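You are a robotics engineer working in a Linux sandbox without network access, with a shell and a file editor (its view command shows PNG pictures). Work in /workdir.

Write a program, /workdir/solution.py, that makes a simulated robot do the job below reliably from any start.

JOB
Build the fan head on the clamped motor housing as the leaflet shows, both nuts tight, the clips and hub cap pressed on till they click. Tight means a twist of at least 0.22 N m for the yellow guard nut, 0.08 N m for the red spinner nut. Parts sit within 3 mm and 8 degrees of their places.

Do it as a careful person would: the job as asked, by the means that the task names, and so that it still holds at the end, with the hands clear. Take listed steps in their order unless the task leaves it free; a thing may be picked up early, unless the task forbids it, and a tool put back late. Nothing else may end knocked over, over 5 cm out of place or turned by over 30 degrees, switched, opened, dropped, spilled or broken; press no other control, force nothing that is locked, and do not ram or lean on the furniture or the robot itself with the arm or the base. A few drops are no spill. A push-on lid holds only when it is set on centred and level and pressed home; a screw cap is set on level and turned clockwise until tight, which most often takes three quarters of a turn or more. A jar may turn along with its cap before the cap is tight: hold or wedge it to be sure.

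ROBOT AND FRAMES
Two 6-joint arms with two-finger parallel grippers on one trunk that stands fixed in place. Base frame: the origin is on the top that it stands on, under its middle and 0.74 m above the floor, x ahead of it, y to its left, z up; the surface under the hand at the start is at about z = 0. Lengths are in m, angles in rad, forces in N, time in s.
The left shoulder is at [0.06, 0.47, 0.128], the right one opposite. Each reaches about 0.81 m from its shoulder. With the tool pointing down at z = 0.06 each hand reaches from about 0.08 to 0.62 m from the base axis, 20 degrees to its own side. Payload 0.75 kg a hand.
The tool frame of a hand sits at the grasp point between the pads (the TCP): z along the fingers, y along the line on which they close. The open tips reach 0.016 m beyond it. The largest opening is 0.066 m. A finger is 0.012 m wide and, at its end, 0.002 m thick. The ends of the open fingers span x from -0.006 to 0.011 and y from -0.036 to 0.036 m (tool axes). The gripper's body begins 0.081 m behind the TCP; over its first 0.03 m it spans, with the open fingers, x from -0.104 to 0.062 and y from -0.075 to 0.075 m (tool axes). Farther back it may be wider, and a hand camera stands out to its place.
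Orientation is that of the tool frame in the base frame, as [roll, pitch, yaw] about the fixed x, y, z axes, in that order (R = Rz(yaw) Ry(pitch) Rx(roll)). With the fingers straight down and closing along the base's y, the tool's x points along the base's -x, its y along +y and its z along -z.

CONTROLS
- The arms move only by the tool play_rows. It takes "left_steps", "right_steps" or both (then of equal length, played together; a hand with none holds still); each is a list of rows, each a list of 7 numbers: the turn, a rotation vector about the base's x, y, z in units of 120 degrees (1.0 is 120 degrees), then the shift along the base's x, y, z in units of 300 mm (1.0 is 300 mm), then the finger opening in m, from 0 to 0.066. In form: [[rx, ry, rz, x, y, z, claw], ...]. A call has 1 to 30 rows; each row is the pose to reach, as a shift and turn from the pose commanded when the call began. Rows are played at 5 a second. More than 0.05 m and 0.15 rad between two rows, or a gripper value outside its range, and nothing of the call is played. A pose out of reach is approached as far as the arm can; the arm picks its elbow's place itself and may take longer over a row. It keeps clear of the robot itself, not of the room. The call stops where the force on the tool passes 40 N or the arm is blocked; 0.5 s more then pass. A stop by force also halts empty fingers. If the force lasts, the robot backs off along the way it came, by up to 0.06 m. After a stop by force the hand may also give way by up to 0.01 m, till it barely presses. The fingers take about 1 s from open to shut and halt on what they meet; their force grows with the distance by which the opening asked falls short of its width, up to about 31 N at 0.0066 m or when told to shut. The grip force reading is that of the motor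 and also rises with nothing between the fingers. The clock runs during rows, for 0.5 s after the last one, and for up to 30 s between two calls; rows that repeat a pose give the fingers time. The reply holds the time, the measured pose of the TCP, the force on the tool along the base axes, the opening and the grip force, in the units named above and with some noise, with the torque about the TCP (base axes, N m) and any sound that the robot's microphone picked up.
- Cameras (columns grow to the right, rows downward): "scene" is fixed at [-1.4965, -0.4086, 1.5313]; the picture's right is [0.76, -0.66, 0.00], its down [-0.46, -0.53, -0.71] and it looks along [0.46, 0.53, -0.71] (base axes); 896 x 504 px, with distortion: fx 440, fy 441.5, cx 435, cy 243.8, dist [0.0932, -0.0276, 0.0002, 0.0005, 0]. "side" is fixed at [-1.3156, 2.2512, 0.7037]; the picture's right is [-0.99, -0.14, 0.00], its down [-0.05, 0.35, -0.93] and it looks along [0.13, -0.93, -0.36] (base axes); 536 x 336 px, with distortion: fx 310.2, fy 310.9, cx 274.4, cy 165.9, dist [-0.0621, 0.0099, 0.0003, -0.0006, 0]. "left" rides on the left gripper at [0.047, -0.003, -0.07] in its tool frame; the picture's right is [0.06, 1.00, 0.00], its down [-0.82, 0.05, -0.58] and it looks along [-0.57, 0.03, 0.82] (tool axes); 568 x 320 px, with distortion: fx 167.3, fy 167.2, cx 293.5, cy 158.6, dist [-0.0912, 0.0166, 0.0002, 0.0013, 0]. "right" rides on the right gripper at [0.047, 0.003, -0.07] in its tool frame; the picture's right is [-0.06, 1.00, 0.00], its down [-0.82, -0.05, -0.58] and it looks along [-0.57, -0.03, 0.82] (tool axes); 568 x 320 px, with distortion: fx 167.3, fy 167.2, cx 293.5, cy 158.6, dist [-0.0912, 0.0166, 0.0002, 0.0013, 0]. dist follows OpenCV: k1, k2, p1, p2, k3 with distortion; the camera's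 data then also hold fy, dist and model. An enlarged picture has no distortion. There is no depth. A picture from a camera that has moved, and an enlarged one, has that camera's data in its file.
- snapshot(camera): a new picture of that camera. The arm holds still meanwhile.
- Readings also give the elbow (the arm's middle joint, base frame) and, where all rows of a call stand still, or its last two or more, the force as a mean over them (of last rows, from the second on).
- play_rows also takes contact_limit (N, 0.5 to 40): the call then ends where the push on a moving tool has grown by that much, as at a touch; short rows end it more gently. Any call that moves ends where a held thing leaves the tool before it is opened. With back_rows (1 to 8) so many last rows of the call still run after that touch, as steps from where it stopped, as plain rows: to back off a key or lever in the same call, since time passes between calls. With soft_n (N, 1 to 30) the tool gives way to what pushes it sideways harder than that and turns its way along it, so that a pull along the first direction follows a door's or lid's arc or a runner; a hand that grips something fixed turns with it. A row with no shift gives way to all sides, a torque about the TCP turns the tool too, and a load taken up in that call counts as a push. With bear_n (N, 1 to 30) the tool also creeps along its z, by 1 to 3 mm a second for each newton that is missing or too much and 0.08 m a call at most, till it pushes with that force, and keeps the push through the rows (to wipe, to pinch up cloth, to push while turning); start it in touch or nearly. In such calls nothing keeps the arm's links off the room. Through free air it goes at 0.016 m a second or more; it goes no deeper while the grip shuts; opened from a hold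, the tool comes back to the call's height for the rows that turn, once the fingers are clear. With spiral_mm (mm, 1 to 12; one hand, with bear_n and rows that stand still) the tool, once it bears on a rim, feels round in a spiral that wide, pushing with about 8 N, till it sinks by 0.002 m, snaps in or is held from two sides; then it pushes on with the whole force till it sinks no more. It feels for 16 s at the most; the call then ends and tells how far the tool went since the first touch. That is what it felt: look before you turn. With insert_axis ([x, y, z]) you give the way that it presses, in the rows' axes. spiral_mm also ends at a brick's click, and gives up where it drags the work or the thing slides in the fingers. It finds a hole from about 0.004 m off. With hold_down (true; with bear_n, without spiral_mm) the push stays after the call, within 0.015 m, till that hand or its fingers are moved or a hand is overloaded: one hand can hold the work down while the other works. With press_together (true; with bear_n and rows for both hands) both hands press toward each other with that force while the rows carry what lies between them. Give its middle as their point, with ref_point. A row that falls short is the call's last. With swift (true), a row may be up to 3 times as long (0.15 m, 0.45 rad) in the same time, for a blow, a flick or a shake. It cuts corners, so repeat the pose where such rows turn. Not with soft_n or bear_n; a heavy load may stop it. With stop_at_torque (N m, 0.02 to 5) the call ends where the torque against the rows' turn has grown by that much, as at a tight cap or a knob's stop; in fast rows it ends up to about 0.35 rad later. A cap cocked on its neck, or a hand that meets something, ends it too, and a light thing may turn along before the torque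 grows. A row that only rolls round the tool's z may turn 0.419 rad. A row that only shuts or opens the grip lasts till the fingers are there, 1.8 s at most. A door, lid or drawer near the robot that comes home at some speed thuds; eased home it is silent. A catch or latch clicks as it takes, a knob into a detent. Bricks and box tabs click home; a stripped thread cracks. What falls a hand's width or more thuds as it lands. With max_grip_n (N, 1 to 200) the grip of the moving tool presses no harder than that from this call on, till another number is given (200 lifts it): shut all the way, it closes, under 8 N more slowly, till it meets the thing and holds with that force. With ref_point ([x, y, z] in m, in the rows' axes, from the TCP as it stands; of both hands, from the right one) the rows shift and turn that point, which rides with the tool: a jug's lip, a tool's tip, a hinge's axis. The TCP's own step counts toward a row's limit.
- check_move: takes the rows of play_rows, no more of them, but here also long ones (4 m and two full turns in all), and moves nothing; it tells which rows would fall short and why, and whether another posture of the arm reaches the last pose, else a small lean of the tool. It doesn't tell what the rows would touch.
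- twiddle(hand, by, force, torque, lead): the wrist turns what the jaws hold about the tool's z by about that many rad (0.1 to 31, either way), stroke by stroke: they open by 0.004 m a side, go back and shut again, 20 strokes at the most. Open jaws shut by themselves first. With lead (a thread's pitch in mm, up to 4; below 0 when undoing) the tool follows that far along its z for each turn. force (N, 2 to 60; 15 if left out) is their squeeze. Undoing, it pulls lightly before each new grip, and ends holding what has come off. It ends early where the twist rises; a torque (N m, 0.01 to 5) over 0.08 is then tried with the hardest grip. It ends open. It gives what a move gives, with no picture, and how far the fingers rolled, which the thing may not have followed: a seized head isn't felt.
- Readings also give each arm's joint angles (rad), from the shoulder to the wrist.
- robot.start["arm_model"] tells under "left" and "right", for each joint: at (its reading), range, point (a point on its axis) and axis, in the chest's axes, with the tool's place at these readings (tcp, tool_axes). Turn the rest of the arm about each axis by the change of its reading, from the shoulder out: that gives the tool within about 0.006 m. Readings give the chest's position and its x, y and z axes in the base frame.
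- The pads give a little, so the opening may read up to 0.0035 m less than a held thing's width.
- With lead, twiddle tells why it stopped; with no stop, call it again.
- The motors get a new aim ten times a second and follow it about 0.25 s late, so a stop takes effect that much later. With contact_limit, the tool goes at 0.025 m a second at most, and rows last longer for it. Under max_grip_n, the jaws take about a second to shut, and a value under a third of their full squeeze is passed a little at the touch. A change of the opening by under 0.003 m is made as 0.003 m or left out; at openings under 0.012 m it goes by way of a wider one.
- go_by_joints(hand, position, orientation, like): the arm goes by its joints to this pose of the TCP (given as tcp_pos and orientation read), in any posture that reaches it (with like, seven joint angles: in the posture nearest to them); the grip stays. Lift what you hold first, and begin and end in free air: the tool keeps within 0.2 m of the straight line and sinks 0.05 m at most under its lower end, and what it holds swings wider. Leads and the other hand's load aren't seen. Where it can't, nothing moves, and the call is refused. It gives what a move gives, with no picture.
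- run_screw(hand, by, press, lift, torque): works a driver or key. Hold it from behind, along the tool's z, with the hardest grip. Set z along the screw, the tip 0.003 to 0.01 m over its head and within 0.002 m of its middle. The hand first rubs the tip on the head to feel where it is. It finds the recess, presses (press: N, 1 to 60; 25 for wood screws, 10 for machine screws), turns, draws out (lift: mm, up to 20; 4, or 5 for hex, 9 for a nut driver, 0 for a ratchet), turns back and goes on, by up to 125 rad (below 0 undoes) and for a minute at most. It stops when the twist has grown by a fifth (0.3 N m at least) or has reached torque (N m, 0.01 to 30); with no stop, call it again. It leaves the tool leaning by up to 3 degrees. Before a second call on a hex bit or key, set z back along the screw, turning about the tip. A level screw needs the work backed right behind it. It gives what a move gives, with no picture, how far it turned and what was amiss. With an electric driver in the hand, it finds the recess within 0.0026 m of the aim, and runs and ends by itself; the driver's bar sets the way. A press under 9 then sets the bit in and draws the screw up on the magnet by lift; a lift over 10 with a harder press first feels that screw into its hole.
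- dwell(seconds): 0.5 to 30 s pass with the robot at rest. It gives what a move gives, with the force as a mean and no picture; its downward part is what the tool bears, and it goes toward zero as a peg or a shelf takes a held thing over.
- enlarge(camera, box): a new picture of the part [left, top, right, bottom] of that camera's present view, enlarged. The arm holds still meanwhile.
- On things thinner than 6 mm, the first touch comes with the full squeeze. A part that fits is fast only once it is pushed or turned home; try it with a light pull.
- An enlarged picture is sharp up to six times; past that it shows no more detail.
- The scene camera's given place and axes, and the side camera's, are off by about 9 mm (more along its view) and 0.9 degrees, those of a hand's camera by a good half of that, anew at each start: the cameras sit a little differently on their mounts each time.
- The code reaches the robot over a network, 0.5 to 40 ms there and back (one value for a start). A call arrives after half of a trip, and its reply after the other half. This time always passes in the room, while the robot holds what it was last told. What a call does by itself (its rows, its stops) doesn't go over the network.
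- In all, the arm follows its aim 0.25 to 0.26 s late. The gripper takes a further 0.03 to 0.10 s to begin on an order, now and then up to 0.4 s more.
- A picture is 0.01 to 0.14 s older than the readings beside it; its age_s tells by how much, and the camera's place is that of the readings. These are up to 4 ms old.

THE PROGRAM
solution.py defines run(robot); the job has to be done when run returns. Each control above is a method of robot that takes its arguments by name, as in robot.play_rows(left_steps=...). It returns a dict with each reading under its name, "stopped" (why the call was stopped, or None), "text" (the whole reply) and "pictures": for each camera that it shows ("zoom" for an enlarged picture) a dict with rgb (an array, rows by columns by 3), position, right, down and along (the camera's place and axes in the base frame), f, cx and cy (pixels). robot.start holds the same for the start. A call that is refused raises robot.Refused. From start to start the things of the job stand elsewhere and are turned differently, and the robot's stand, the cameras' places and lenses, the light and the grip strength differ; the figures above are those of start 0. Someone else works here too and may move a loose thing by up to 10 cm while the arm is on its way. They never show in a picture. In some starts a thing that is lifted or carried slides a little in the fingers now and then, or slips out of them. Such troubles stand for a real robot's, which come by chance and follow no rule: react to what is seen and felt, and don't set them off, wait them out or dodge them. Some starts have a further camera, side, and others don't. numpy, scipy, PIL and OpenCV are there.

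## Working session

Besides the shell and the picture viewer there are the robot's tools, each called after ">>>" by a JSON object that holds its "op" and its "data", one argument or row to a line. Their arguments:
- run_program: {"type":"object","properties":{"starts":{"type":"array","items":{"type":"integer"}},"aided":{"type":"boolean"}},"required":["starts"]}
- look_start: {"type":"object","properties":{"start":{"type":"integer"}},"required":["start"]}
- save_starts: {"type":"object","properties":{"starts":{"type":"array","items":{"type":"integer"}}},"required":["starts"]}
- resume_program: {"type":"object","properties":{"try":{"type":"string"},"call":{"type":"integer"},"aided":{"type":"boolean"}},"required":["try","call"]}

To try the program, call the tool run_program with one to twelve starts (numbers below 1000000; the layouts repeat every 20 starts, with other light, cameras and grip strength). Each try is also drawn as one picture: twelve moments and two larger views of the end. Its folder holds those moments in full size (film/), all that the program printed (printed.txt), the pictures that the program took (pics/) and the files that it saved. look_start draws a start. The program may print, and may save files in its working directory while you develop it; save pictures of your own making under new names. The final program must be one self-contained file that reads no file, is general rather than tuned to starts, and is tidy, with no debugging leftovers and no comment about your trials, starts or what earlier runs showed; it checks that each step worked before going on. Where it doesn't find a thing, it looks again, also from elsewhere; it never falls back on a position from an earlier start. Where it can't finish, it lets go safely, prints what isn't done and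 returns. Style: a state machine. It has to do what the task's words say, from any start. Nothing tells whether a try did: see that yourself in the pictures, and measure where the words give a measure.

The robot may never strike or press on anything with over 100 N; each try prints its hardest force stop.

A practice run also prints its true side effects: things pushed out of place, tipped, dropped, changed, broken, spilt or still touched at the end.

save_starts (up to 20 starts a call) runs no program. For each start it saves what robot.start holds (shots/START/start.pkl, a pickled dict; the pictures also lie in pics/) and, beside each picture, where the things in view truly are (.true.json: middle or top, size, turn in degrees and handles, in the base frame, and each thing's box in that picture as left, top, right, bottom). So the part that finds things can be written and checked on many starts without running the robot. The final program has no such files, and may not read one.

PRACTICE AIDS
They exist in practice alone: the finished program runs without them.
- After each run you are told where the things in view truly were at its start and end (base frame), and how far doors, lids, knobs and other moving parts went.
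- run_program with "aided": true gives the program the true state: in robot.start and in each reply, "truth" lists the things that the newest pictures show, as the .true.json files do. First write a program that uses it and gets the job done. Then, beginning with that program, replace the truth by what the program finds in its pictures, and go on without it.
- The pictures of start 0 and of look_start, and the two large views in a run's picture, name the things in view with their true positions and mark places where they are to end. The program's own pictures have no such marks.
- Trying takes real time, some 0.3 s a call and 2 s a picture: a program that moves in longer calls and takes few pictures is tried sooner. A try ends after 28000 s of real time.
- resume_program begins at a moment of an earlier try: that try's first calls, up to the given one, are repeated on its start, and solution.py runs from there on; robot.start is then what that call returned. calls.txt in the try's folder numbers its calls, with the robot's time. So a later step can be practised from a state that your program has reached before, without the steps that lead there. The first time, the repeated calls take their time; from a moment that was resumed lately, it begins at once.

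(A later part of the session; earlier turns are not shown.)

View /workdir/dev/a.png

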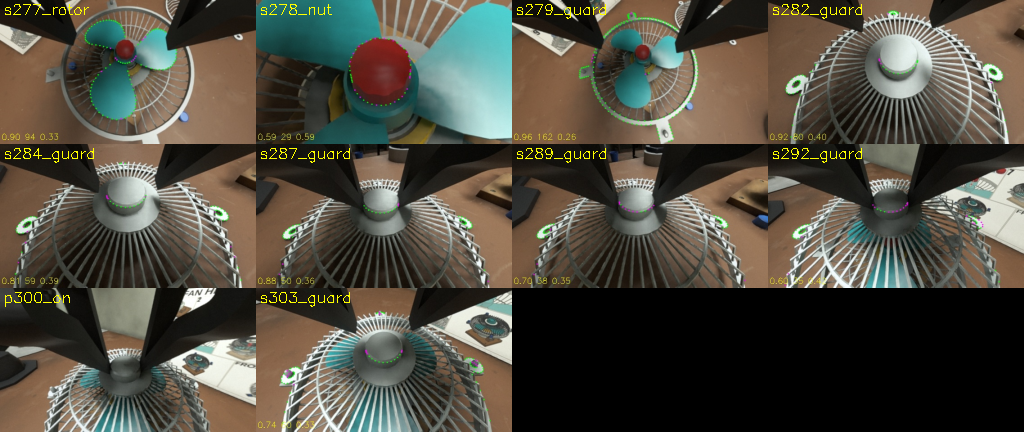

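```bash
cd /workdir && wc -l src/*.py dev/*.py && cat src/a_base.py src/b_shapes.py
```

```text
   187 src/a_base.py
   336 src/b_shapes.py
   154 src/c_fit.py
   127 src/d_world.py
   225 src/e_arm.py
   217 src/f_bench.py
    11 dev/a2.py
    52 dev/a3.py
    36 dev/a4.py
   118 dev/ba.py
    26 dev/ba2.py
    70 dev/devlib.py
    13 dev/e1.py
    25 dev/e2.py
    23 dev/e3.py
    26 dev/e4.py
    23 dev/e5.py
    29 dev/e6.py
    25 dev/e7.py
    16 dev/e8.py
    15 dev/f1.py
    47 dev/f2.py
     9 dev/g1.py
    14 dev/g2.py
    18 dev/g3.py
    74 dev/geo.py
    16 dev/grid.py
    25 dev/kin.py
     9 dev/lay.py
    42 dev/lin.py
    11 dev/lin2.py
    10 dev/mont.py
    37 dev/off.py
    17 dev/ortho.py
    14 dev/plot.py
     8 dev/t.py
    31 dev/tcam.py
    18 dev/x1.py
    12 dev/x2.py
    52 dev/xlib.py
    66 dev/xp.py
  2284 total
import math

import cv2
import numpy as np

UP = np.array([0.0, 0.0, 1.0])
JOINTS = [0, 1, 3, 4, 5, 6]
EDGE_NOISE = 0.8    # px


# ---------------------------------------------------------------- poses

def turn(vector):
    return cv2.Rodrigues(np.asarray(vector, float))[0]


def turn_vector(matrix):
    return cv2.Rodrigues(np.ascontiguousarray(matrix))[0].ravel()


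def pose(position=(0, 0, 0), rotation=None):
    result = np.eye(4)
    result[:3, 3] = position
    if rotation is not None:
        result[:3, :3] = rotation
    return result


def level_pose(x, y, z, yaw=0.0):
    return pose((x, y, z), turn(UP * yaw))


def inverse(frame):
    back = frame[:3, :3].T
    return pose(-back @ frame[:3, 3], back)


def apply(frame, points):
    return np.asarray(points, float) @ frame[:3, :3].T + frame[:3, 3]


def nudged(frame, step):
    """The frame after a step (shift, turn) given in its own axes."""
    return frame @ pose(step[:3], turn(step[3:]))


def step_between(first, second):
    relative = inverse(first) @ second
    return np.r_[relative[:3, 3], turn_vector(relative[:3, :3])]


def cross_matrix(v):
    return np.array([[0, -v[2], v[1]], [v[2], 0, -v[0]], [-v[1], v[0], 0]])


def carry_step(frame):
    """Matrix that restates a small step, given in a frame's own axes, in its parent's axes."""
    result = np.zeros((6, 6))
    result[:3, :3] = result[3:, 3:] = frame[:3, :3]
    result[:3, 3:] = cross_matrix(frame[:3, 3]) @ frame[:3, :3]
    return result


def yaw_of(frame):
    return math.atan2(frame[1, 0], frame[0, 0])


def wrap(angle, period=2 * math.pi):
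    return (angle + period / 2) % period - period / 2


def heading(angle):
    return np.array([math.cos(angle), math.sin(angle), 0.0])


def length(vector):
    return float(np.linalg.norm(vector))


def box_distance(beyond):
    """Distance from a box, given by how far a point lies beyond its faces along each axis."""
    return np.linalg.norm(np.maximum(beyond, 0), axis=-1) + np.minimum(beyond.max(-1), 0)


def pointing_down(yaw):
    """Tool axes with the fingers straight down and the camera looking towards `yaw`."""
    return turn(UP * yaw) @ np.diag([-1.0, 1.0, -1.0])


def camera_pose(picture):
    axes = np.array([picture['right'], picture['down'], picture['along']]).T
    return pose(picture['position'], turn(turn_vector(axes)))


def tool_reading(reply, side):
    roll, pitch, yaw = reply[side + '_orientation']
    axes = turn([0, 0, yaw]) @ turn([0, pitch, 0]) @ turn([roll, 0, 0])
    return pose(reply[side + '_tcp_pos'], axes)


class Chain:
    """Kinematics of one arm."""

    def __init__(self, start, side):
        model = start['arm_model'][side]
        chest = np.array(start['chest position'])
        self.at = np.array(model['at'])[JOINTS]
        self.limits = np.array(model['range'])[JOINTS]
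        self.points = np.array(model['point'])[JOINTS] + chest
        axes = np.array(model['axis'])[JOINTS]
        self.axes = axes / np.linalg.norm(axes, axis=1)[:, None]
        self.tool = pose(np.array(model['tcp']) + chest, turn(turn_vector(np.array(model['tool_axes']).T)))
        self.shoulder = self.points[1]

    def forward(self, angles):
        """Tool pose, its Jacobian (base axes, about the TCP) and the joints' places."""
        rotation, shift = np.eye(3), np.zeros(3)
        axes, points = np.empty((6, 3)), np.empty((6, 3))
        for i in range(6):
            axes[i] = rotation @ self.axes[i]
            points[i] = rotation @ self.points[i] + shift
            rotation = rotation @ turn(self.axes[i] * (angles[i] - self.at[i]))
            shift = points[i] - rotation @ self.points[i]
        tool = pose(shift, rotation) @ self.tool
        arms = tool[:3, 3] - points
        sweeps = axes[:, [1, 2, 0]] * arms[:, [2, 0, 1]] - axes[:, [2, 0, 1]] * arms[:, [1, 2, 0]]
        return tool, np.vstack([sweeps.T, axes.T]), points

    def solve(self, tool, angles):
        """Joint angles near `angles` that give the tool pose, or None."""
        angles = np.array(angles, float)
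        for _ in range(40):
            now, jacobian, _ = self.forward(angles)
            miss = np.r_[tool[:3, 3] - now[:3, 3], turn_vector(tool[:3, :3] @ now[:3, :3].T)]
            if np.abs(miss).max() < 2e-5:
                return angles
            step = np.linalg.solve(jacobian.T @ jacobian + 1e-6 * np.eye(6), jacobian.T @ miss)
            angles += step * min(1.0, 0.4 / np.abs(step).max())
        return None


class View:
    """One picture of a hand camera, with the motor angles at which it was taken."""

    def __init__(self, picture, calibration=None, angles=None, opening=None):
        self.rgb = np.asarray(picture['rgb'], np.float32)
        self.height, self.width = self.rgb.shape[:2]
        self.focal = np.array([picture['f'], picture.get('fy', picture['f'])])
        self.centre = np.array([picture['cx'], picture['cy']])
        self.dist = picture.get('dist')
        self.calibration, self.angles, self.opening = calibration, angles, opening
        self.maps = {}

    def project(self, points):
        """Pixels of points given in the camera's axes."""
        flat = points[..., :2] / np.maximum(points[..., 2:], 1e-3)
        if self.dist is not None:
            k1, k2, p1, p2, _ = self.dist
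            a, b = flat[..., 0], flat[..., 1]
            r2 = a * a + b * b
            gain = 1 + k1 * r2 + k2 * r2 * r2
            flat = np.stack([a * gain + 2 * p1 * a * b + p2 * (r2 + 2 * a * a),
                             b * gain + p1 * (r2 + 2 * b * b) + 2 * p2 * a * b], -1)
        return flat * self.focal + self.centre

    def rays(self, pixels):
        """Directions, in the camera's axes, of the given pixels."""
        pixels = np.asarray(pixels, float)
        flat = (pixels - self.centre) / self.focal
        ones = np.ones(flat.shape[:-1] + (1,))
        for _ in range(0 if self.dist is None else 12):
            flat = flat + (pixels - self.project(np.concatenate([flat, ones], -1))) / self.focal
        return np.concatenate([flat, ones], -1)

    def inside(self, pixels, margin=0.0):
        u, v = pixels[..., 0], pixels[..., 1]
        return (u >= margin) & (v >= margin) & (u <= self.width - 1 - margin) & (v <= self.height - 1 - margin)

    def sample(self, pixels, image=None):
        pixels = np.clip(pixels, -1e4, 1e4).astype(np.float32)
        return cv2.remap(self.rgb if image is None else image, pixels[..., 0], pixels[..., 1],
                         cv2.INTER_LINEAR, borderMode=cv2.BORDER_REPLICATE)

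    def smoothed(self, kind, blur=1.0):
        if kind not in self.maps:
            self.maps[kind] = colour_map(cv2.GaussianBlur(self.rgb, (0, 0), 0.7), kind).astype(np.float32)
        return cv2.GaussianBlur(self.maps[kind], (0, 0), 0.6 * blur)

# ---------------------------------------------------------------- shapes
# Each shape draws, in its own frame (origin under its middle, z up), the edges that an eye sees of it.
# An edge's kind names what its inner side has more of than its outer side.

class Outline:
    def __init__(self, eye):
        self.eye = eye
        self.pieces = []

    def add(self, points, along, outward, kind, seen=True):
        size = points.shape
        self.pieces.append((points, np.broadcast_to(along, size), np.broadcast_to(outward, size),
                            np.full(size[0], kind, object), np.broadcast_to(seen, size[0])))

    def ring(self, radius, z, kind, half=None, at=(0.0, 0.0), count=40, hole=False, where=None):
        """A level circle; `half` keeps only its 'near' or its 'far' side."""
        angles = (np.arange(count) + 0.5) * 2 * math.pi / count
        radial = np.c_[np.cos(angles), np.sin(angles), np.zeros(count)]
        points = radial * radius + [at[0], at[1], z]
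        sight = self.eye - points
        facing = np.sum(sight * radial, 1) / np.linalg.norm(sight, axis=1)
        seen = {None: True, 'near': facing > 0.08, 'far': facing < -0.01}[half]
        if where is not None:
            seen = seen & where(angles)
        self.add(points, np.cross(UP, radial), -radial if hole else radial, kind, seen)

    def line(self, first, second, outward, kind, count=8, seen=True):
        first, second = np.array(first, float), np.array(second, float)
        share = (np.arange(count)[:, None] + 0.5) / count
        self.add(first + share * (second - first), (second - first) / length(second - first), outward, kind, seen)

    def flanks(self, radius, low, high, kind, at=(0.0, 0.0), count=6):
        """The two side edges of an upright cylinder."""
        away = self.eye[:2] - at
        spread = math.acos(min(1.0, radius / max(length(away), 1e-6)))
        steep = length(away) - radius > 0.15 * abs(self.eye[2] - high)
        for side in (-1, 1):
            radial = heading(math.atan2(away[1], away[0]) + side * spread)
            foot = radial * radius + [at[0], at[1], 0]
            self.line(foot + UP * low, foot + UP * high, radial, kind, count, steep)

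    def drum(self, radius, height, kind, bevel=0.0):
        """The silhouette of a standing cylinder with a bevelled top edge."""
        self.ring(radius, height - bevel, kind, 'far')
        self.ring(radius, 0.0, kind, 'near')
        self.flanks(radius, 0.001, height - bevel - 0.001, kind)

    def arrays(self):
        return [np.concatenate(column) for column in zip(*self.pieces)]


def around(count, distance, angle, radius, low, high):
    """Upright cylinders, evenly spaced on a circle."""
    return [(*heading(angle + 2 * math.pi * i / count)[:2] * distance, radius, low, high) for i in range(count)]


class Hold:
    """How a part is gripped: its width there, how low the finger tips may go, and how high they touch it."""

    def __init__(self, width, floor, depth, spare=0.012, out=0.0):
        self.width, self.floor, self.depth, self.out = width, floor, depth, out
        self.opening = min(width + spare, 0.066)


class Shape:
    period = None   # turn about z after which it looks the same; None if it is round
    solids = ()     # upright cylinders (x, y, radius, low, high) that hide its own edges
    bulk = ()       # upright cylinders that enclose it
    keyed = None    # turn about z after which it fits its seat again; None if it fits at any turn

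    @property
    def opaque(self):
        """Upright cylinders that hide other things."""
        return self.solids or self.bulk

    def distance(self, points):
        """How far each of the points, given in its frame, is from it."""
        x, y, radius, low, high = np.array(self.bulk).T[:, :, None]
        aside = np.hypot(points[:, 0] - x, points[:, 1] - y) - radius
        above = np.maximum(points[:, 2] - high, low - points[:, 2])
        return box_distance(np.stack([aside, above], -1)).min(0)


class Housing(Shape):
    name = 'motor housing'
    period = math.pi
    board_x, board_y, board_z = 0.0596, 0.0697, 0.0133
    radius, shoulder = 0.0356, 0.0688
    bore, neck, top = 0.0153, 0.0188, 0.0857
    size = 0.085
    solids = ((0, 0, 0.034, 0.045, 0.071), (0, 0, 0.032, 0.015, 0.045), (0, 0, 0.0185, 0.073, 0.086),
              (0.040, 0, 0.018, 0.032, 0.060), (-0.008, 0.043, 0.020, 0.015, 0.042), (0.008, 0.043, 0.020, 0.015, 0.042),
              (-0.008, -0.043, 0.020, 0.015, 0.042), (0.008, -0.043, 0.020, 0.015, 0.042))
    bulk = [(0, 0, radius, 0, 0.072), (0, 0, neck, 0, top), (0.036, 0, 0.02, 0.03, 0.062)] + around(2, 0.044, math.pi / 2, 0.03, 0, 0.043)

    def distance(self, points):
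        board = box_distance(np.abs(points) - [self.board_x, self.board_y, self.board_z])
        return np.minimum(board, super().distance(points))

    def draw(self, out):
        x, y, z = self.board_x, self.board_y, self.board_z
        for side in (-1, 1):
            out.line((side * x, -y, z), (side * x, y, z), (side, 0, 0), 'bright', 20)
            out.line((-x, side * y, z), (x, side * y, z), (0, side, 0), 'bright', 20)
        out.ring(self.radius, self.shoulder, 'white', 'far', count=56, where=lambda a: np.cos(a) < 0.85)
        out.ring(self.radius, self.shoulder, 'white', 'near', count=40, where=lambda a: np.cos(a) < 0.85)
        out.ring(self.bore, self.top, 'white', hole=True, count=32)


class RearGuard(Shape):
    name = 'grey rear guard'
    period = keyed = math.pi / 2
    plate, plate_z, hole = 0.041, 0.0036, 0.0206
    rim_in, rim_out, rim_z = 0.0922, 0.0966, 0.0307
    tab_end, tab_half, tab_z = 0.1159, 0.0089, 0.0302
    pin_ring, pin_radius, pin_top, top = 0.107, 0.003, 0.044, 0.044
    opaque = ()
    size = 0.118
    bulk = ([(0, 0, rim_out, 0, rim_z)] + around(4, pin_ring, math.pi / 4, 0.011, 0.026, tab_z)
            + around(4, pin_ring, math.pi / 4, pin_radius, tab_z, pin_top))
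    hold = Hold(rim_out - rim_in, 0.0205, 0.009, out=(rim_in + rim_out) / 2)

    def draw(self, out):
        def between_tabs(angles):
            return np.abs(wrap(angles - math.pi / 4, math.pi / 2)) > 0.14
        out.ring(self.rim_out, self.rim_z, 'white', 'far', count=96, where=between_tabs)
        out.ring(self.rim_out, self.rim_z, 'white', 'near', count=64, where=between_tabs)
        out.ring(self.rim_in, self.rim_z, 'white', count=64, hole=True)
        for quarter in range(4):
            normal, side = heading(quarter * math.pi / 2), heading((quarter + 1) * math.pi / 2)
            middle = normal * self.hole + UP * self.plate_z
            out.line(middle - side * 0.018, middle + side * 0.018, -normal, 'white', 8)
            radial, across = heading((quarter + 0.5) * math.pi / 2), heading((quarter + 1.5) * math.pi / 2)
            root, end = radial * (self.rim_out + 0.003) + UP * self.tab_z, radial * self.tab_end + UP * self.tab_z
            out.line(end - across * 0.007, end + across * 0.007, radial, 'white', 4)
            for sign in (-1, 1):
                edge = sign * across * self.tab_half
                out.line(root + edge, end + edge - radial * 0.001, sign * across, 'white', 5)


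class FrontGuard(Shape):
    name = 'white front guard'
    period = keyed = math.pi / 2
    rim_out, rim_z, rim_low = 0.0966, 0.0059, 0.0053
    eye_ring, eye_out, eye_in, eye_z = 0.107, 0.0091, 0.0033, 0.0036
    boss, boss_low, top = 0.0168, 0.042, 0.049
    size = 0.117
    solids = ((0, 0, 0.085, 0.008, 0.022), (0, 0, 0.06, 0.022, 0.036), (0, 0, 0.0165, 0.042, 0.050))
    bulk = ([(0, 0, rim_out, 0, 0.012), (0, 0, 0.093, 0, 0.022), (0, 0, 0.084, 0, 0.030), (0, 0, 0.068, 0, 0.037),
             (0, 0, 0.045, 0, boss_low), (0, 0, boss, 0, top)] + around(4, eye_ring, math.pi / 4, eye_out, 0, eye_z))
    hold = Hold(2 * boss, 0.0425, 0.006)

    def draw(self, out):
        def between_eyes(angles):
            return np.abs(wrap(angles - math.pi / 4, math.pi / 2)) > 0.1
        out.ring(self.rim_out, self.rim_z, 'white', 'far', count=80, where=between_eyes)
        out.ring(self.rim_out, self.rim_low, 'white', 'near', count=80, where=between_eyes)
        out.ring(self.boss, self.top, 'white', 'near', count=32)
        out.flanks(self.boss, self.boss_low + 0.002, self.top - 0.001, 'dark', count=3)
        for quarter in range(4):
            angle = (quarter + 0.5) * math.pi / 2
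            at = heading(angle)[:2] * self.eye_ring
            out.ring(self.eye_out, self.eye_z, 'white', at=at, count=16, where=lambda a: np.cos(a - angle) > -0.6)
            out.ring(self.eye_in, self.eye_z, 'white', at=at, count=10, hole=True)


class Motor(Shape):
    name = 'fan motor'
    period = keyed = math.pi
    radius, flat, body_top, bevel, foot, foot_inset = 0.014, 0.011, 0.0371, 0.001, 0.0035, 0.0002
    collar, collar_top = 0.0079, 0.0472
    shaft, top = 0.0028, 0.077
    size = 0.014
    solids = ((0, 0, 0.0072, 0.039, 0.047), (0, 0, 0.0032, 0.047, 0.077))
    bulk = [(0, 0, radius, 0, body_top), (0, 0, collar, 0, collar_top), (0, 0, shaft, 0, top)]
    hold = Hold(2 * collar, 0.0395, 0.007)

    def draw(self, out):
        out.ring(self.collar, self.collar_top, 'brass', 'far', count=24)
        out.ring(self.collar, self.body_top, 'brass', 'near', count=24)
        out.flanks(self.collar, self.body_top + 0.001, self.collar_top - 0.001, 'brass', count=5)
        self.section(out, 0.0, self.body_top - self.bevel, 'grey', None)
        self.section(out, self.foot_inset, 0.0, 'dark', 'near')

    def section(self, out, inset, z, kind, half):
        """The outline of the body: a circle with two flats."""
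        out.ring(self.radius - inset, z, kind, half, count=48, where=lambda a: np.abs(np.sin(a)) < 0.74)
        for side in (-1, 1):
            y = side * (self.flat - inset)
            out.line((-0.0075, y, z), (0.0075, y, z), (0, side, 0), kind, 10, half is None or side * (out.eye[1] - y) > 0.01)


class GuardNut(Shape):
    name = 'yellow guard nut'
    radius, bore, top, bevel, crown = 0.0263, 0.0195, 0.0121, 0.0007, 0.0255
    size = radius
    bulk = [(0, 0, radius, 0, top)]
    hold = Hold(2 * radius, 0.003, 0.008, spare=0.014)

    def draw(self, out):
        out.drum(self.radius, self.top, 'yellow', self.bevel)
        out.ring(self.bore, self.top, 'yellow', 'near', hole=True, where=lambda a: self.sees_through(out.eye, a, 1))
        out.ring(self.bore, 0.0, 'yellow', 'far', hole=True, where=lambda a: self.sees_through(out.eye, a, 0))
        out.ring(self.bore, self.top, 'bright', 'far', hole=True)

    def sees_through(self, eye, angles, level):
        points = np.c_[np.cos(angles) * self.bore, np.sin(angles) * self.bore, np.full(len(angles), level * self.top)]
        sight = eye - points
        other = points + sight * (1 - 2 * level) * self.top / sight[:, 2:]
        return np.linalg.norm(other[:, :2], axis=1) < self.bore - 0.001


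class Rotor(Shape):
    name = 'teal rotor'
    period = 2 * math.pi / 3
    hub, bore, top, bevel = 0.0159, 0.00315, 0.01936, 0.00165
    blade = np.array([[17.5, 12.6, 10.1], [29.4, 24.0, 10.5], [42.8, 38.2, 10.0], [52.9, 42.1, 9.4], [64.1, 38.3, 8.1],
                      [73.6, 26.1, 6.7], [77.3, 8.7, 5.2], [73.3, -7.5, 3.6], [65.2, -17.0, 2.7], [54.6, -21.6, 2.3],
                      [39.5, -20.6, 1.9], [18.7, -12.4, 1.8]]) / 1000
    size = 0.079
    solids = ((0, 0, 0.0135, 0.001, 0.018),)
    bulk = [(0, 0, hub, 0, top)] + around(3, 0.05, 0.2, 0.032, 0, 0.0105)
    hold = Hold(2 * hub, 0.0120, 0.0065)

    def draw(self, out):
        out.ring(self.bore, self.top, 'bright', hole=True, count=24)
        out.ring(self.hub, self.top - self.bevel, 'bright', 'near', count=32)
        for third in range(3):
            corners = self.blade @ turn(UP * third * self.period).T
            for first, second in zip(corners, corners[1:]):
                out.line(first, second, np.cross(UP, second - first) / length(second - first), 'teal', 3)


class SpinnerNut(Shape):
    name = 'red spinner nut'
    radius, top, bevel = 0.0121, 0.015, 0.0034
    size = radius
    bulk = [(0, 0, radius, 0, top)]
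    hold = Hold(2 * radius, 0.003, 0.008)

    def draw(self, out):
        out.drum(self.radius, self.top, 'red', self.bevel)


class Clip(Shape):
    name = 'blue guard clip'
    radius, top, bevel, crown = 0.0073, 0.014, 0.0017, 0.006
    size = radius
    bulk = [(0, 0, radius, 0, top)]
    hold = Hold(2 * radius, 0.003, 0.008)

    def draw(self, out):
        out.drum(self.radius, self.top, 'blue', self.bevel)
        out.ring(self.radius, self.top - self.bevel, 'bright', 'near', count=24)


class HubCap(Shape):
    name = 'teal hub cap'
    radius, top, bevel = 0.0214, 0.0144, 0.0015
    badge_in, badge_out, badge_z = 0.0109, 0.0140, 0.0144
    size = radius
    bulk = [(0, 0, radius, 0, top)]
    hold = Hold(2 * radius, 0.003, 0.008)

    def draw(self, out):
        out.drum(self.radius, self.top, 'teal', self.bevel)
        out.ring(self.badge_in, self.badge_z, 'teal', count=24)
        out.ring(self.badge_out, self.badge_z, 'teal', count=24, hole=True)


class Leaflet(Shape):
    """The card leans back along its x; its origin is the middle of its foot."""
    name = 'leaflet'
    period = 2 * math.pi
    half, top, slant, prop = 0.21, 0.265, 0.45, 0.193
    size = 0.25

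    def distance(self, points):
        x, y, z = points.T
        before = z * math.sin(self.slant) - x * math.cos(self.slant)
        return box_distance(np.c_[np.maximum(before, x - self.prop), np.abs(y) - self.half, z - self.top])


class Stand(Shape):
    """The robot's own mast and the feet of its arms."""
    size = top = 0.6
    bulk = [(0, 0, 0.03, 0, top), (0, 0, 0.055, 0, 0.03), (0.06, 0.47, 0.07, 0, 0.15), (0.06, -0.47, 0.07, 0, 0.15)]


class Fingers(Shape):
    """The two finger ends, in the tool's frame."""
    name = 'fingers'
    period = math.pi
    tip, near, far, gap, thickness = 0.016, 0.0087, -0.0010, -0.00016, 0.002
    back_x, back_y, outer_x, outer_y = -0.362, 0.101, 0.198, 0.442     # slopes of the edges away from the tip

    def __init__(self, opening):
        self.opening = opening

    def draw(self, out):
        for side in (-1, 1):
            inner = side * (self.opening / 2 + self.gap)
            near, far = np.array([self.near, inner, self.tip]), np.array([self.far, inner, self.tip])
            corner = near + [0, side * self.thickness, 0]
            back = np.array([self.back_x, side * self.back_y, -1])
            outer = np.array([self.outer_x, side * self.outer_y, -1])
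            out.line(near - [0.001, 0, 0], far + [0.001, 0, 0], UP, 'dark', 8)
            out.line(far + back * 0.002, far + back * 0.030, (-1, 0, 0), 'dark', 14)
            out.line(corner + outer * 0.001, corner + outer * 0.022, (0, side, 0), 'dark', 14)

    def hide(self, eye, points, margin=0.0006):
        """Which points lie behind a finger; all in the tool's frame."""
        hidden = np.zeros(len(points), bool)
        for side in (-1, 1):
            normals = np.array([[0, 0, 1], [-1, 0, -self.back_x], [1, 0, self.outer_x],
                                [0, -side, -self.back_y], [0, side, self.outer_y]])
            limits = (np.array([0, -self.far, self.near, -self.opening / 2, self.opening / 2 + self.thickness])
                      + normals[:, 2] * self.tip + margin)
            pace = (points - eye) @ normals.T + 1e-12
            meets = (limits - normals @ eye) / pace
            hidden |= np.where(pace < 0, meets, 0).max(1) < np.where(pace > 0, meets, 1).min(1)
        return hidden

    def hull(self):
        """Points all over the fingers, the gripper's body and the wrist."""
        points = []
        for rise in (0, 0.004, 0.008, 0.013, 0.019, 0.026, 0.034, 0.044, 0.056, 0.07, 0.085):
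            for x in np.linspace(self.far + self.back_x * rise, self.near + self.outer_x * rise, 3):
                for y in (0, min(self.thickness + self.outer_y * rise, 0.075 - self.opening / 2)):
                    points += [(x, side * (self.opening / 2 + y), self.tip - rise) for side in (-1, 1)]
        points += [(x, y, z) for x in np.linspace(-0.104, 0.062, 8) for y in np.linspace(-0.075, 0.075, 7)
                   for z in (-0.081, -0.125) if z > -0.1 or x in (-0.104, 0.062) or abs(y) == 0.075]
        points += [(x, y, -0.062) for x in (0.035, 0.066) for y in (-0.022, 0.022)]
        points += [(x, y, -0.21) for x in (-0.045, 0.045) for y in (-0.045, 0.045)]
        return np.array(points)
```

```bash
cd /workdir && cat src/c_fit.py src/d_world.py
```

```text
# ---------------------------------------------------------------- fitting shapes to pictures

def colour_map(rgb, kind):
    """Per pixel, how much there is of what an edge of this kind encloses."""
    if kind == 'white':
        return np.log(rgb[..., 2] + 25)
    if kind == 'bright':
        return np.log(rgb.sum(-1) / 3 + 20) * 1.5
    if kind == 'dark':
        return -np.log(rgb.max(-1) + 15)
    red, green, blue = np.moveaxis(rgb / (rgb.sum(-1, keepdims=True) + 15), -1, 0)
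    amount, low, high = {
        'blue': lambda: (blue - np.maximum(red, green), -0.05, 0.16),
        'teal': lambda: (np.minimum(green, blue) - red, -0.08, 0.12),
        'red': lambda: (red - green - 1.5 * np.abs(green - blue), 0.06, 0.34),
        'grey': lambda: (blue - red, -0.19, -0.05),
        'yellow': lambda: (np.minimum(red, green) - blue, 0.11, 0.26),
        'brass': lambda: (np.minimum(red, green) - blue, 0.10, 0.24)}[kind]()
    return np.clip((amount - low) / (high - low), 0, 1)


def hidden_by(solids, eye, points, margin=0.0):
    """Which points lie behind one of the upright cylinders; all in the cylinders' frame."""
    hidden = np.zeros(len(points), bool)
    sight = eye - points
    rise = np.where(np.abs(sight[:, 2]) < 1e-6, 1e-6, sight[:, 2])
    for x, y, radius, low, high in solids:
        ends = (np.array([[low - margin], [high + margin]]) - points[:, 2]) / rise
        first, last = np.maximum(ends.min(0), 0), np.minimum(ends.max(0), 1)
        offset = points[:, :2] - [x, y]
        nearest = -np.sum(offset * sight[:, :2], 1) / (np.sum(sight[:, :2] ** 2, 1) + 1e-12)
        gap = offset + np.clip(nearest, first, last)[:, None] * sight[:, :2]
        hidden |= (first < last) & (np.linalg.norm(gap, axis=1) < radius + margin)
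    return hidden


class Edges:
    """The edge points of a shape that a view should show, with the shape at `frame` in the camera's axes."""

    def __init__(self, view, shape, frame, hiders=()):
        eye = inverse(frame)[:3, 3]
        outline = Outline(eye)
        shape.draw(outline)
        points, along, outward, kinds, seen = outline.arrays()
        spots = apply(frame, points)
        seen = seen & ~hidden_by(shape.solids, eye, points) & (spots[:, 2] > 0.4 * np.abs(spots[:, :2]).max(1))
        for hider in hiders:
            seen &= ~hider(spots)
        self.index = np.flatnonzero(seen & view.inside(view.project(spots), 4))
        self.points, self.kinds = points[self.index], kinds[self.index]
        self.pixels = view.project(spots[self.index])
        tangent = view.project(apply(frame, self.points + along[self.index] * 1e-4)) - self.pixels
        normal = tangent[:, ::-1] * [1, -1] / (np.linalg.norm(tangent, axis=1)[:, None] + 1e-12)
        outer = view.project(apply(frame, self.points + outward[self.index] * 1e-4)) - self.pixels
        self.normals = normal * np.where(np.sum(normal * outer, 1) < 0, -1, 1)[:, None]
        self.motion = np.stack([view.project(apply(nudged(frame, step * 1e-4), self.points)) - self.pixels
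                                for step in np.eye(6)], -1) / 1e-4
        self.slopes = np.einsum('ij,ijk->ik', self.normals, self.motion)

    def __len__(self):
        return len(self.index)

    def agreement(self, view, steps, blur):
        """For each candidate step of the shape, how well the picture's edges lie under the outline."""
        total = np.zeros(len(steps))
        for kind in set(self.kinds):
            mine = self.kinds == kind
            image = view.smoothed(kind, blur)
            spots = self.pixels[mine] + np.einsum('ijk,lk->lij', self.motion[mine], steps)
            reach = self.normals[mine] * max(1.5, 1.2 * blur)
            drop = view.sample(spots - reach, image) - view.sample(spots + reach, image)
            total += (np.tanh(drop / 0.3) * view.inside(spots)).sum(1)
        return total / len(self)

    def locate(self, view, reach):
        """Offsets along the normals at which the picture has these edges, and which were found."""
        offsets = np.arange(-reach - 4, reach + 4.01, 0.5)
        across = self.normals[:, ::-1] * [1, -1]
        spots = self.pixels[:, None] + offsets[:, None] * self.normals[:, None]
        profiles = sum(view.sample(spots + shift * across[:, None]) for shift in (-1.5, -0.5, 0.5, 1.5)) / 4
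        amounts = np.zeros(profiles.shape[:2])
        for kind in set(self.kinds):
            amounts[self.kinds == kind] = colour_map(profiles[self.kinds == kind], kind)
        drops = amounts[:, 5:-11] - amounts[:, 11:-5]
        best = np.argmax(np.tanh(drops / 0.6) * np.exp(-0.35 * (offsets[8:-8] / reach) ** 2), 1)
        rows = np.arange(len(self))
        window = profiles[rows[:, None], best[:, None] + np.arange(17)]
        contrast = window[:, 3] - window[:, 13]
        levels = np.einsum('ijk,ik->ij', window, contrast)
        slope = (levels[:, :-2] - levels[:, 2:])[:, 3:12]
        weight = np.maximum(slope - 0.5 * slope.max(1, keepdims=True), 0) + 1e-9
        found = (drops[rows, best] > 0.1) & (best > 0) & (best < drops.shape[1] - 1)
        return offsets[8 + best] + weight @ np.arange(-2, 2.01, 0.5) / weight.sum(1), found


class Sighting:
    """A shape fitted to one view: its frame in the camera's axes, and what the edges tell about it."""

    def __init__(self, view, shape, guess, spread, hiders=()):
        self.view, self.shape, self.frame = view, shape, guess
        self.share, self.count, self.scatter = 0.0, 0, math.inf
        self.information, self.pull = np.zeros((6, 6)), np.zeros(6)
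        self.search(spread, hiders)
        self.refine(guess, np.linalg.inv(spread + 1e-12 * np.eye(6)), hiders)

    @property
    def convincing(self):
        return self.share > 0.55 and self.count >= 14

    def search(self, spread, hiders):
        """Coarse to fine, along the few motions that shift the outline most."""
        for _ in range(6):
            edges = Edges(self.view, self.shape, self.frame, hiders)
            if len(edges) < 6:
                return
            root = np.linalg.cholesky(spread + 1e-14 * np.eye(6))
            _, sizes, modes = np.linalg.svd(edges.slopes @ root / math.sqrt(len(edges)), full_matrices=False)
            if sizes[0] < 0.8:
                return
            blur = 1.0
            while np.prod(2 * np.floor(3 * sizes / blur) + 1) > 4000:
                blur *= math.sqrt(2)
            ticks = [np.arange(-(3 * size // blur), 3 * size // blur + 1) * blur / max(size, 1e-9) for size in sizes]
            grid = np.stack(np.meshgrid(*ticks), -1).reshape(-1, 6)
            grid = grid[np.sum(grid ** 2, 1) <= 11]
            steps = grid @ modes @ root.T
            score = edges.agreement(self.view, steps, blur) - 0.004 * np.sum(grid ** 2, 1)
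            self.frame = nudged(self.frame, steps[np.argmax(score)])
            if blur == 1.0:
                return
            left = root @ modes.T * np.minimum(1, 0.8 * blur / np.maximum(sizes, 1e-9))
            spread = left @ left.T

    def refine(self, guess, stiffness, hiders):
        for reach, tolerance in ((5, 3.0), (3, 2.0), (3, 1.5), (2.5, 1.5)):
            edges = Edges(self.view, self.shape, self.frame, hiders)
            if len(edges) < 6:
                return
            offsets, found = edges.locate(self.view, reach)
            so_far, step = step_between(guess, self.frame), np.zeros(6)
            for _ in range(4):
                misses = offsets - edges.slopes @ step
                weights = found * np.maximum(1 - (misses / tolerance) ** 2, 0) ** 2
                weighted = edges.slopes.T * weights / EDGE_NOISE ** 2 * min(1.0, 60 / len(edges))
                information = weighted @ edges.slopes
                step = np.linalg.solve(information + stiffness, weighted @ offsets - stiffness @ so_far)
            self.frame = nudged(self.frame, step)
        misses = offsets - edges.slopes @ step
        good = found & (np.abs(misses) < 1.2)
        self.edges, self.offsets, self.good = edges, offsets, good
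        self.count, self.share = int(good.sum()), float(good.mean())
        self.scatter = float(np.sqrt(np.mean(misses[good] ** 2))) if good.any() else math.inf
        self.information, self.pull = information, weighted @ misses

# ---------------------------------------------------------------- what is known about arms and things

class Unknown:
    """A few numbers that the pictures are to tell, with how far off they may be at first."""

    def __init__(self, sigma):
        self.sigma = np.array(sigma, float)
        self.value = np.zeros(len(sigma))
        self.index = None


class Thing(Unknown):
    """A shape that rests somewhere near the frame `anchor`."""

    def __init__(self, shape, anchor, shift=0.02, spin=0.2, rise=0.0002, tilt=0.001):
        super().__init__([shift, shift, rise, tilt, tilt, spin if shape.period else 1e-5])
        self.shape, self.anchor = shape, anchor

    @property
    def frame(self):
        return nudged(self.anchor, self.value)

    @property
    def position(self):
        return self.frame[:3, 3]

    def pin_down(self):
        self.anchor, self.value = self.frame, np.zeros(6)
        self.sigma[:] = 1e-5


class Calibration(Unknown):
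    """How an arm truly differs from its readings: joint offsets, camera mount, and the stand of its foot."""

    def __init__(self, start, side):
        super().__init__([0.025, 0.01, 0.01, 0.07, 0.045, 0.07] + [0.003, 0.003, 0.007, 0.005, 0.005, 0.005]
                         + [0.005, 0.005, 0.004, 0.006, 0.006])
        self.chain = Chain(start, side)
        self.drawn_mount = inverse(tool_reading(start, side)) @ camera_pose(start['pictures'][side])

    @property
    def mount(self):
        return nudged(self.drawn_mount, self.value[6:12])

    @property
    def stand(self):
        return nudged(pose(self.chain.shoulder), np.r_[self.value[12:], 0]) @ pose(-self.chain.shoulder)

    def tool(self, angles):
        return self.stand @ self.chain.forward(angles + self.value[:6])[0]

    def angles_for(self, tool, near):
        angles = self.chain.solve(inverse(self.stand) @ tool, near + self.value[:6])
        return None if angles is None else angles - self.value[:6]

    def camera(self, angles):
        """The camera's pose, and how it moves in its own axes with each of the unknowns."""
        tool, jacobian, _ = self.chain.forward(angles + self.value[:6])
        mount = self.mount
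        camera = self.stand @ tool @ mount
        back = tool[:3, :3].T
        joints = carry_step(inverse(mount)) @ np.vstack([back @ jacobian[:3], back @ jacobian[3:]])
        stand = carry_step(inverse(camera) @ pose(self.chain.shoulder))[:, :5]
        return camera, np.hstack([joints, np.eye(6), stand])


class World:
    """Weighs all sightings together to place the things and to calibrate the arms."""
    VIEW_NOISE = np.diag([0.00015] * 3 + [0.0006] * 3) ** 2
    SHAPE_NOISE = np.diag([0.0001] * 3 + [0.003] * 3) ** 2

    def __init__(self):
        self.unknowns, self.records = [], []
        self.covariance = np.zeros((0, 0))

    def admit(self, unknown):
        known, more = len(self.covariance), len(unknown.sigma)
        unknown.index = np.arange(known, known + more)
        self.unknowns.append(unknown)
        self.covariance = np.pad(self.covariance, (0, more))
        self.covariance[unknown.index, unknown.index] = unknown.sigma ** 2
        return unknown

    def doubt(self, unknown):
        return np.sqrt(self.covariance[unknown.index, unknown.index])

    def linearise(self, calibration, angles, thing):
        """The thing's frame in the camera's axes (the tool's, if there is no thing), its slopes and its noise."""
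        if thing is None:
            frame = inverse(calibration.mount)
            return frame, -carry_step(calibration.mount), calibration.index[6:12], self.SHAPE_NOISE * 0.25
        camera, slopes = calibration.camera(angles)
        frame = inverse(camera) @ thing.frame
        carry = carry_step(inverse(frame))
        return (frame, np.hstack([-carry @ slopes, np.eye(6)]), np.r_[calibration.index, thing.index],
                carry @ self.VIEW_NOISE @ carry.T + self.SHAPE_NOISE)

    def expect(self, view, thing):
        """Where the view should show the thing, and how uncertain that is."""
        frame, slopes, index, noise = self.linearise(view.calibration, view.angles, thing)
        return frame, slopes @ self.covariance[np.ix_(index, index)] @ slopes.T + noise

    def record(self, sighting, thing):
        view = sighting.view
        noise = self.linearise(view.calibration, view.angles, thing)[3]
        soften = np.linalg.inv(np.eye(6) + sighting.information @ noise)
        self.records.append((view.calibration, view.angles, thing, sighting.frame,
                             soften @ sighting.information, soften @ sighting.pull))

    def solve(self):
        sigma = np.concatenate([unknown.sigma for unknown in self.unknowns])
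        for attempt in range(6):
            hessian = np.diag(sigma ** -2.0)
            gradient = -np.concatenate([unknown.value for unknown in self.unknowns]) / sigma ** 2
            for calibration, angles, thing, seen, information, pull in self.records:
                frame, slopes, index, _ = self.linearise(calibration, angles, thing)
                miss = step_between(frame, seen)
                weight = 1 / (1 + miss @ information @ miss / 40) if attempt else 1.0
                hessian[np.ix_(index, index)] += weight * slopes.T @ information @ slopes
                gradient[index] += weight * slopes.T @ (information @ miss + pull)
            self.covariance = np.linalg.inv(hessian * sigma * sigma[:, None]) * sigma * sigma[:, None]
            step = self.covariance @ gradient
            for unknown in self.unknowns:
                unknown.value += step[unknown.index]
            if attempt and np.abs(step).max() < 0.002:
                break
```

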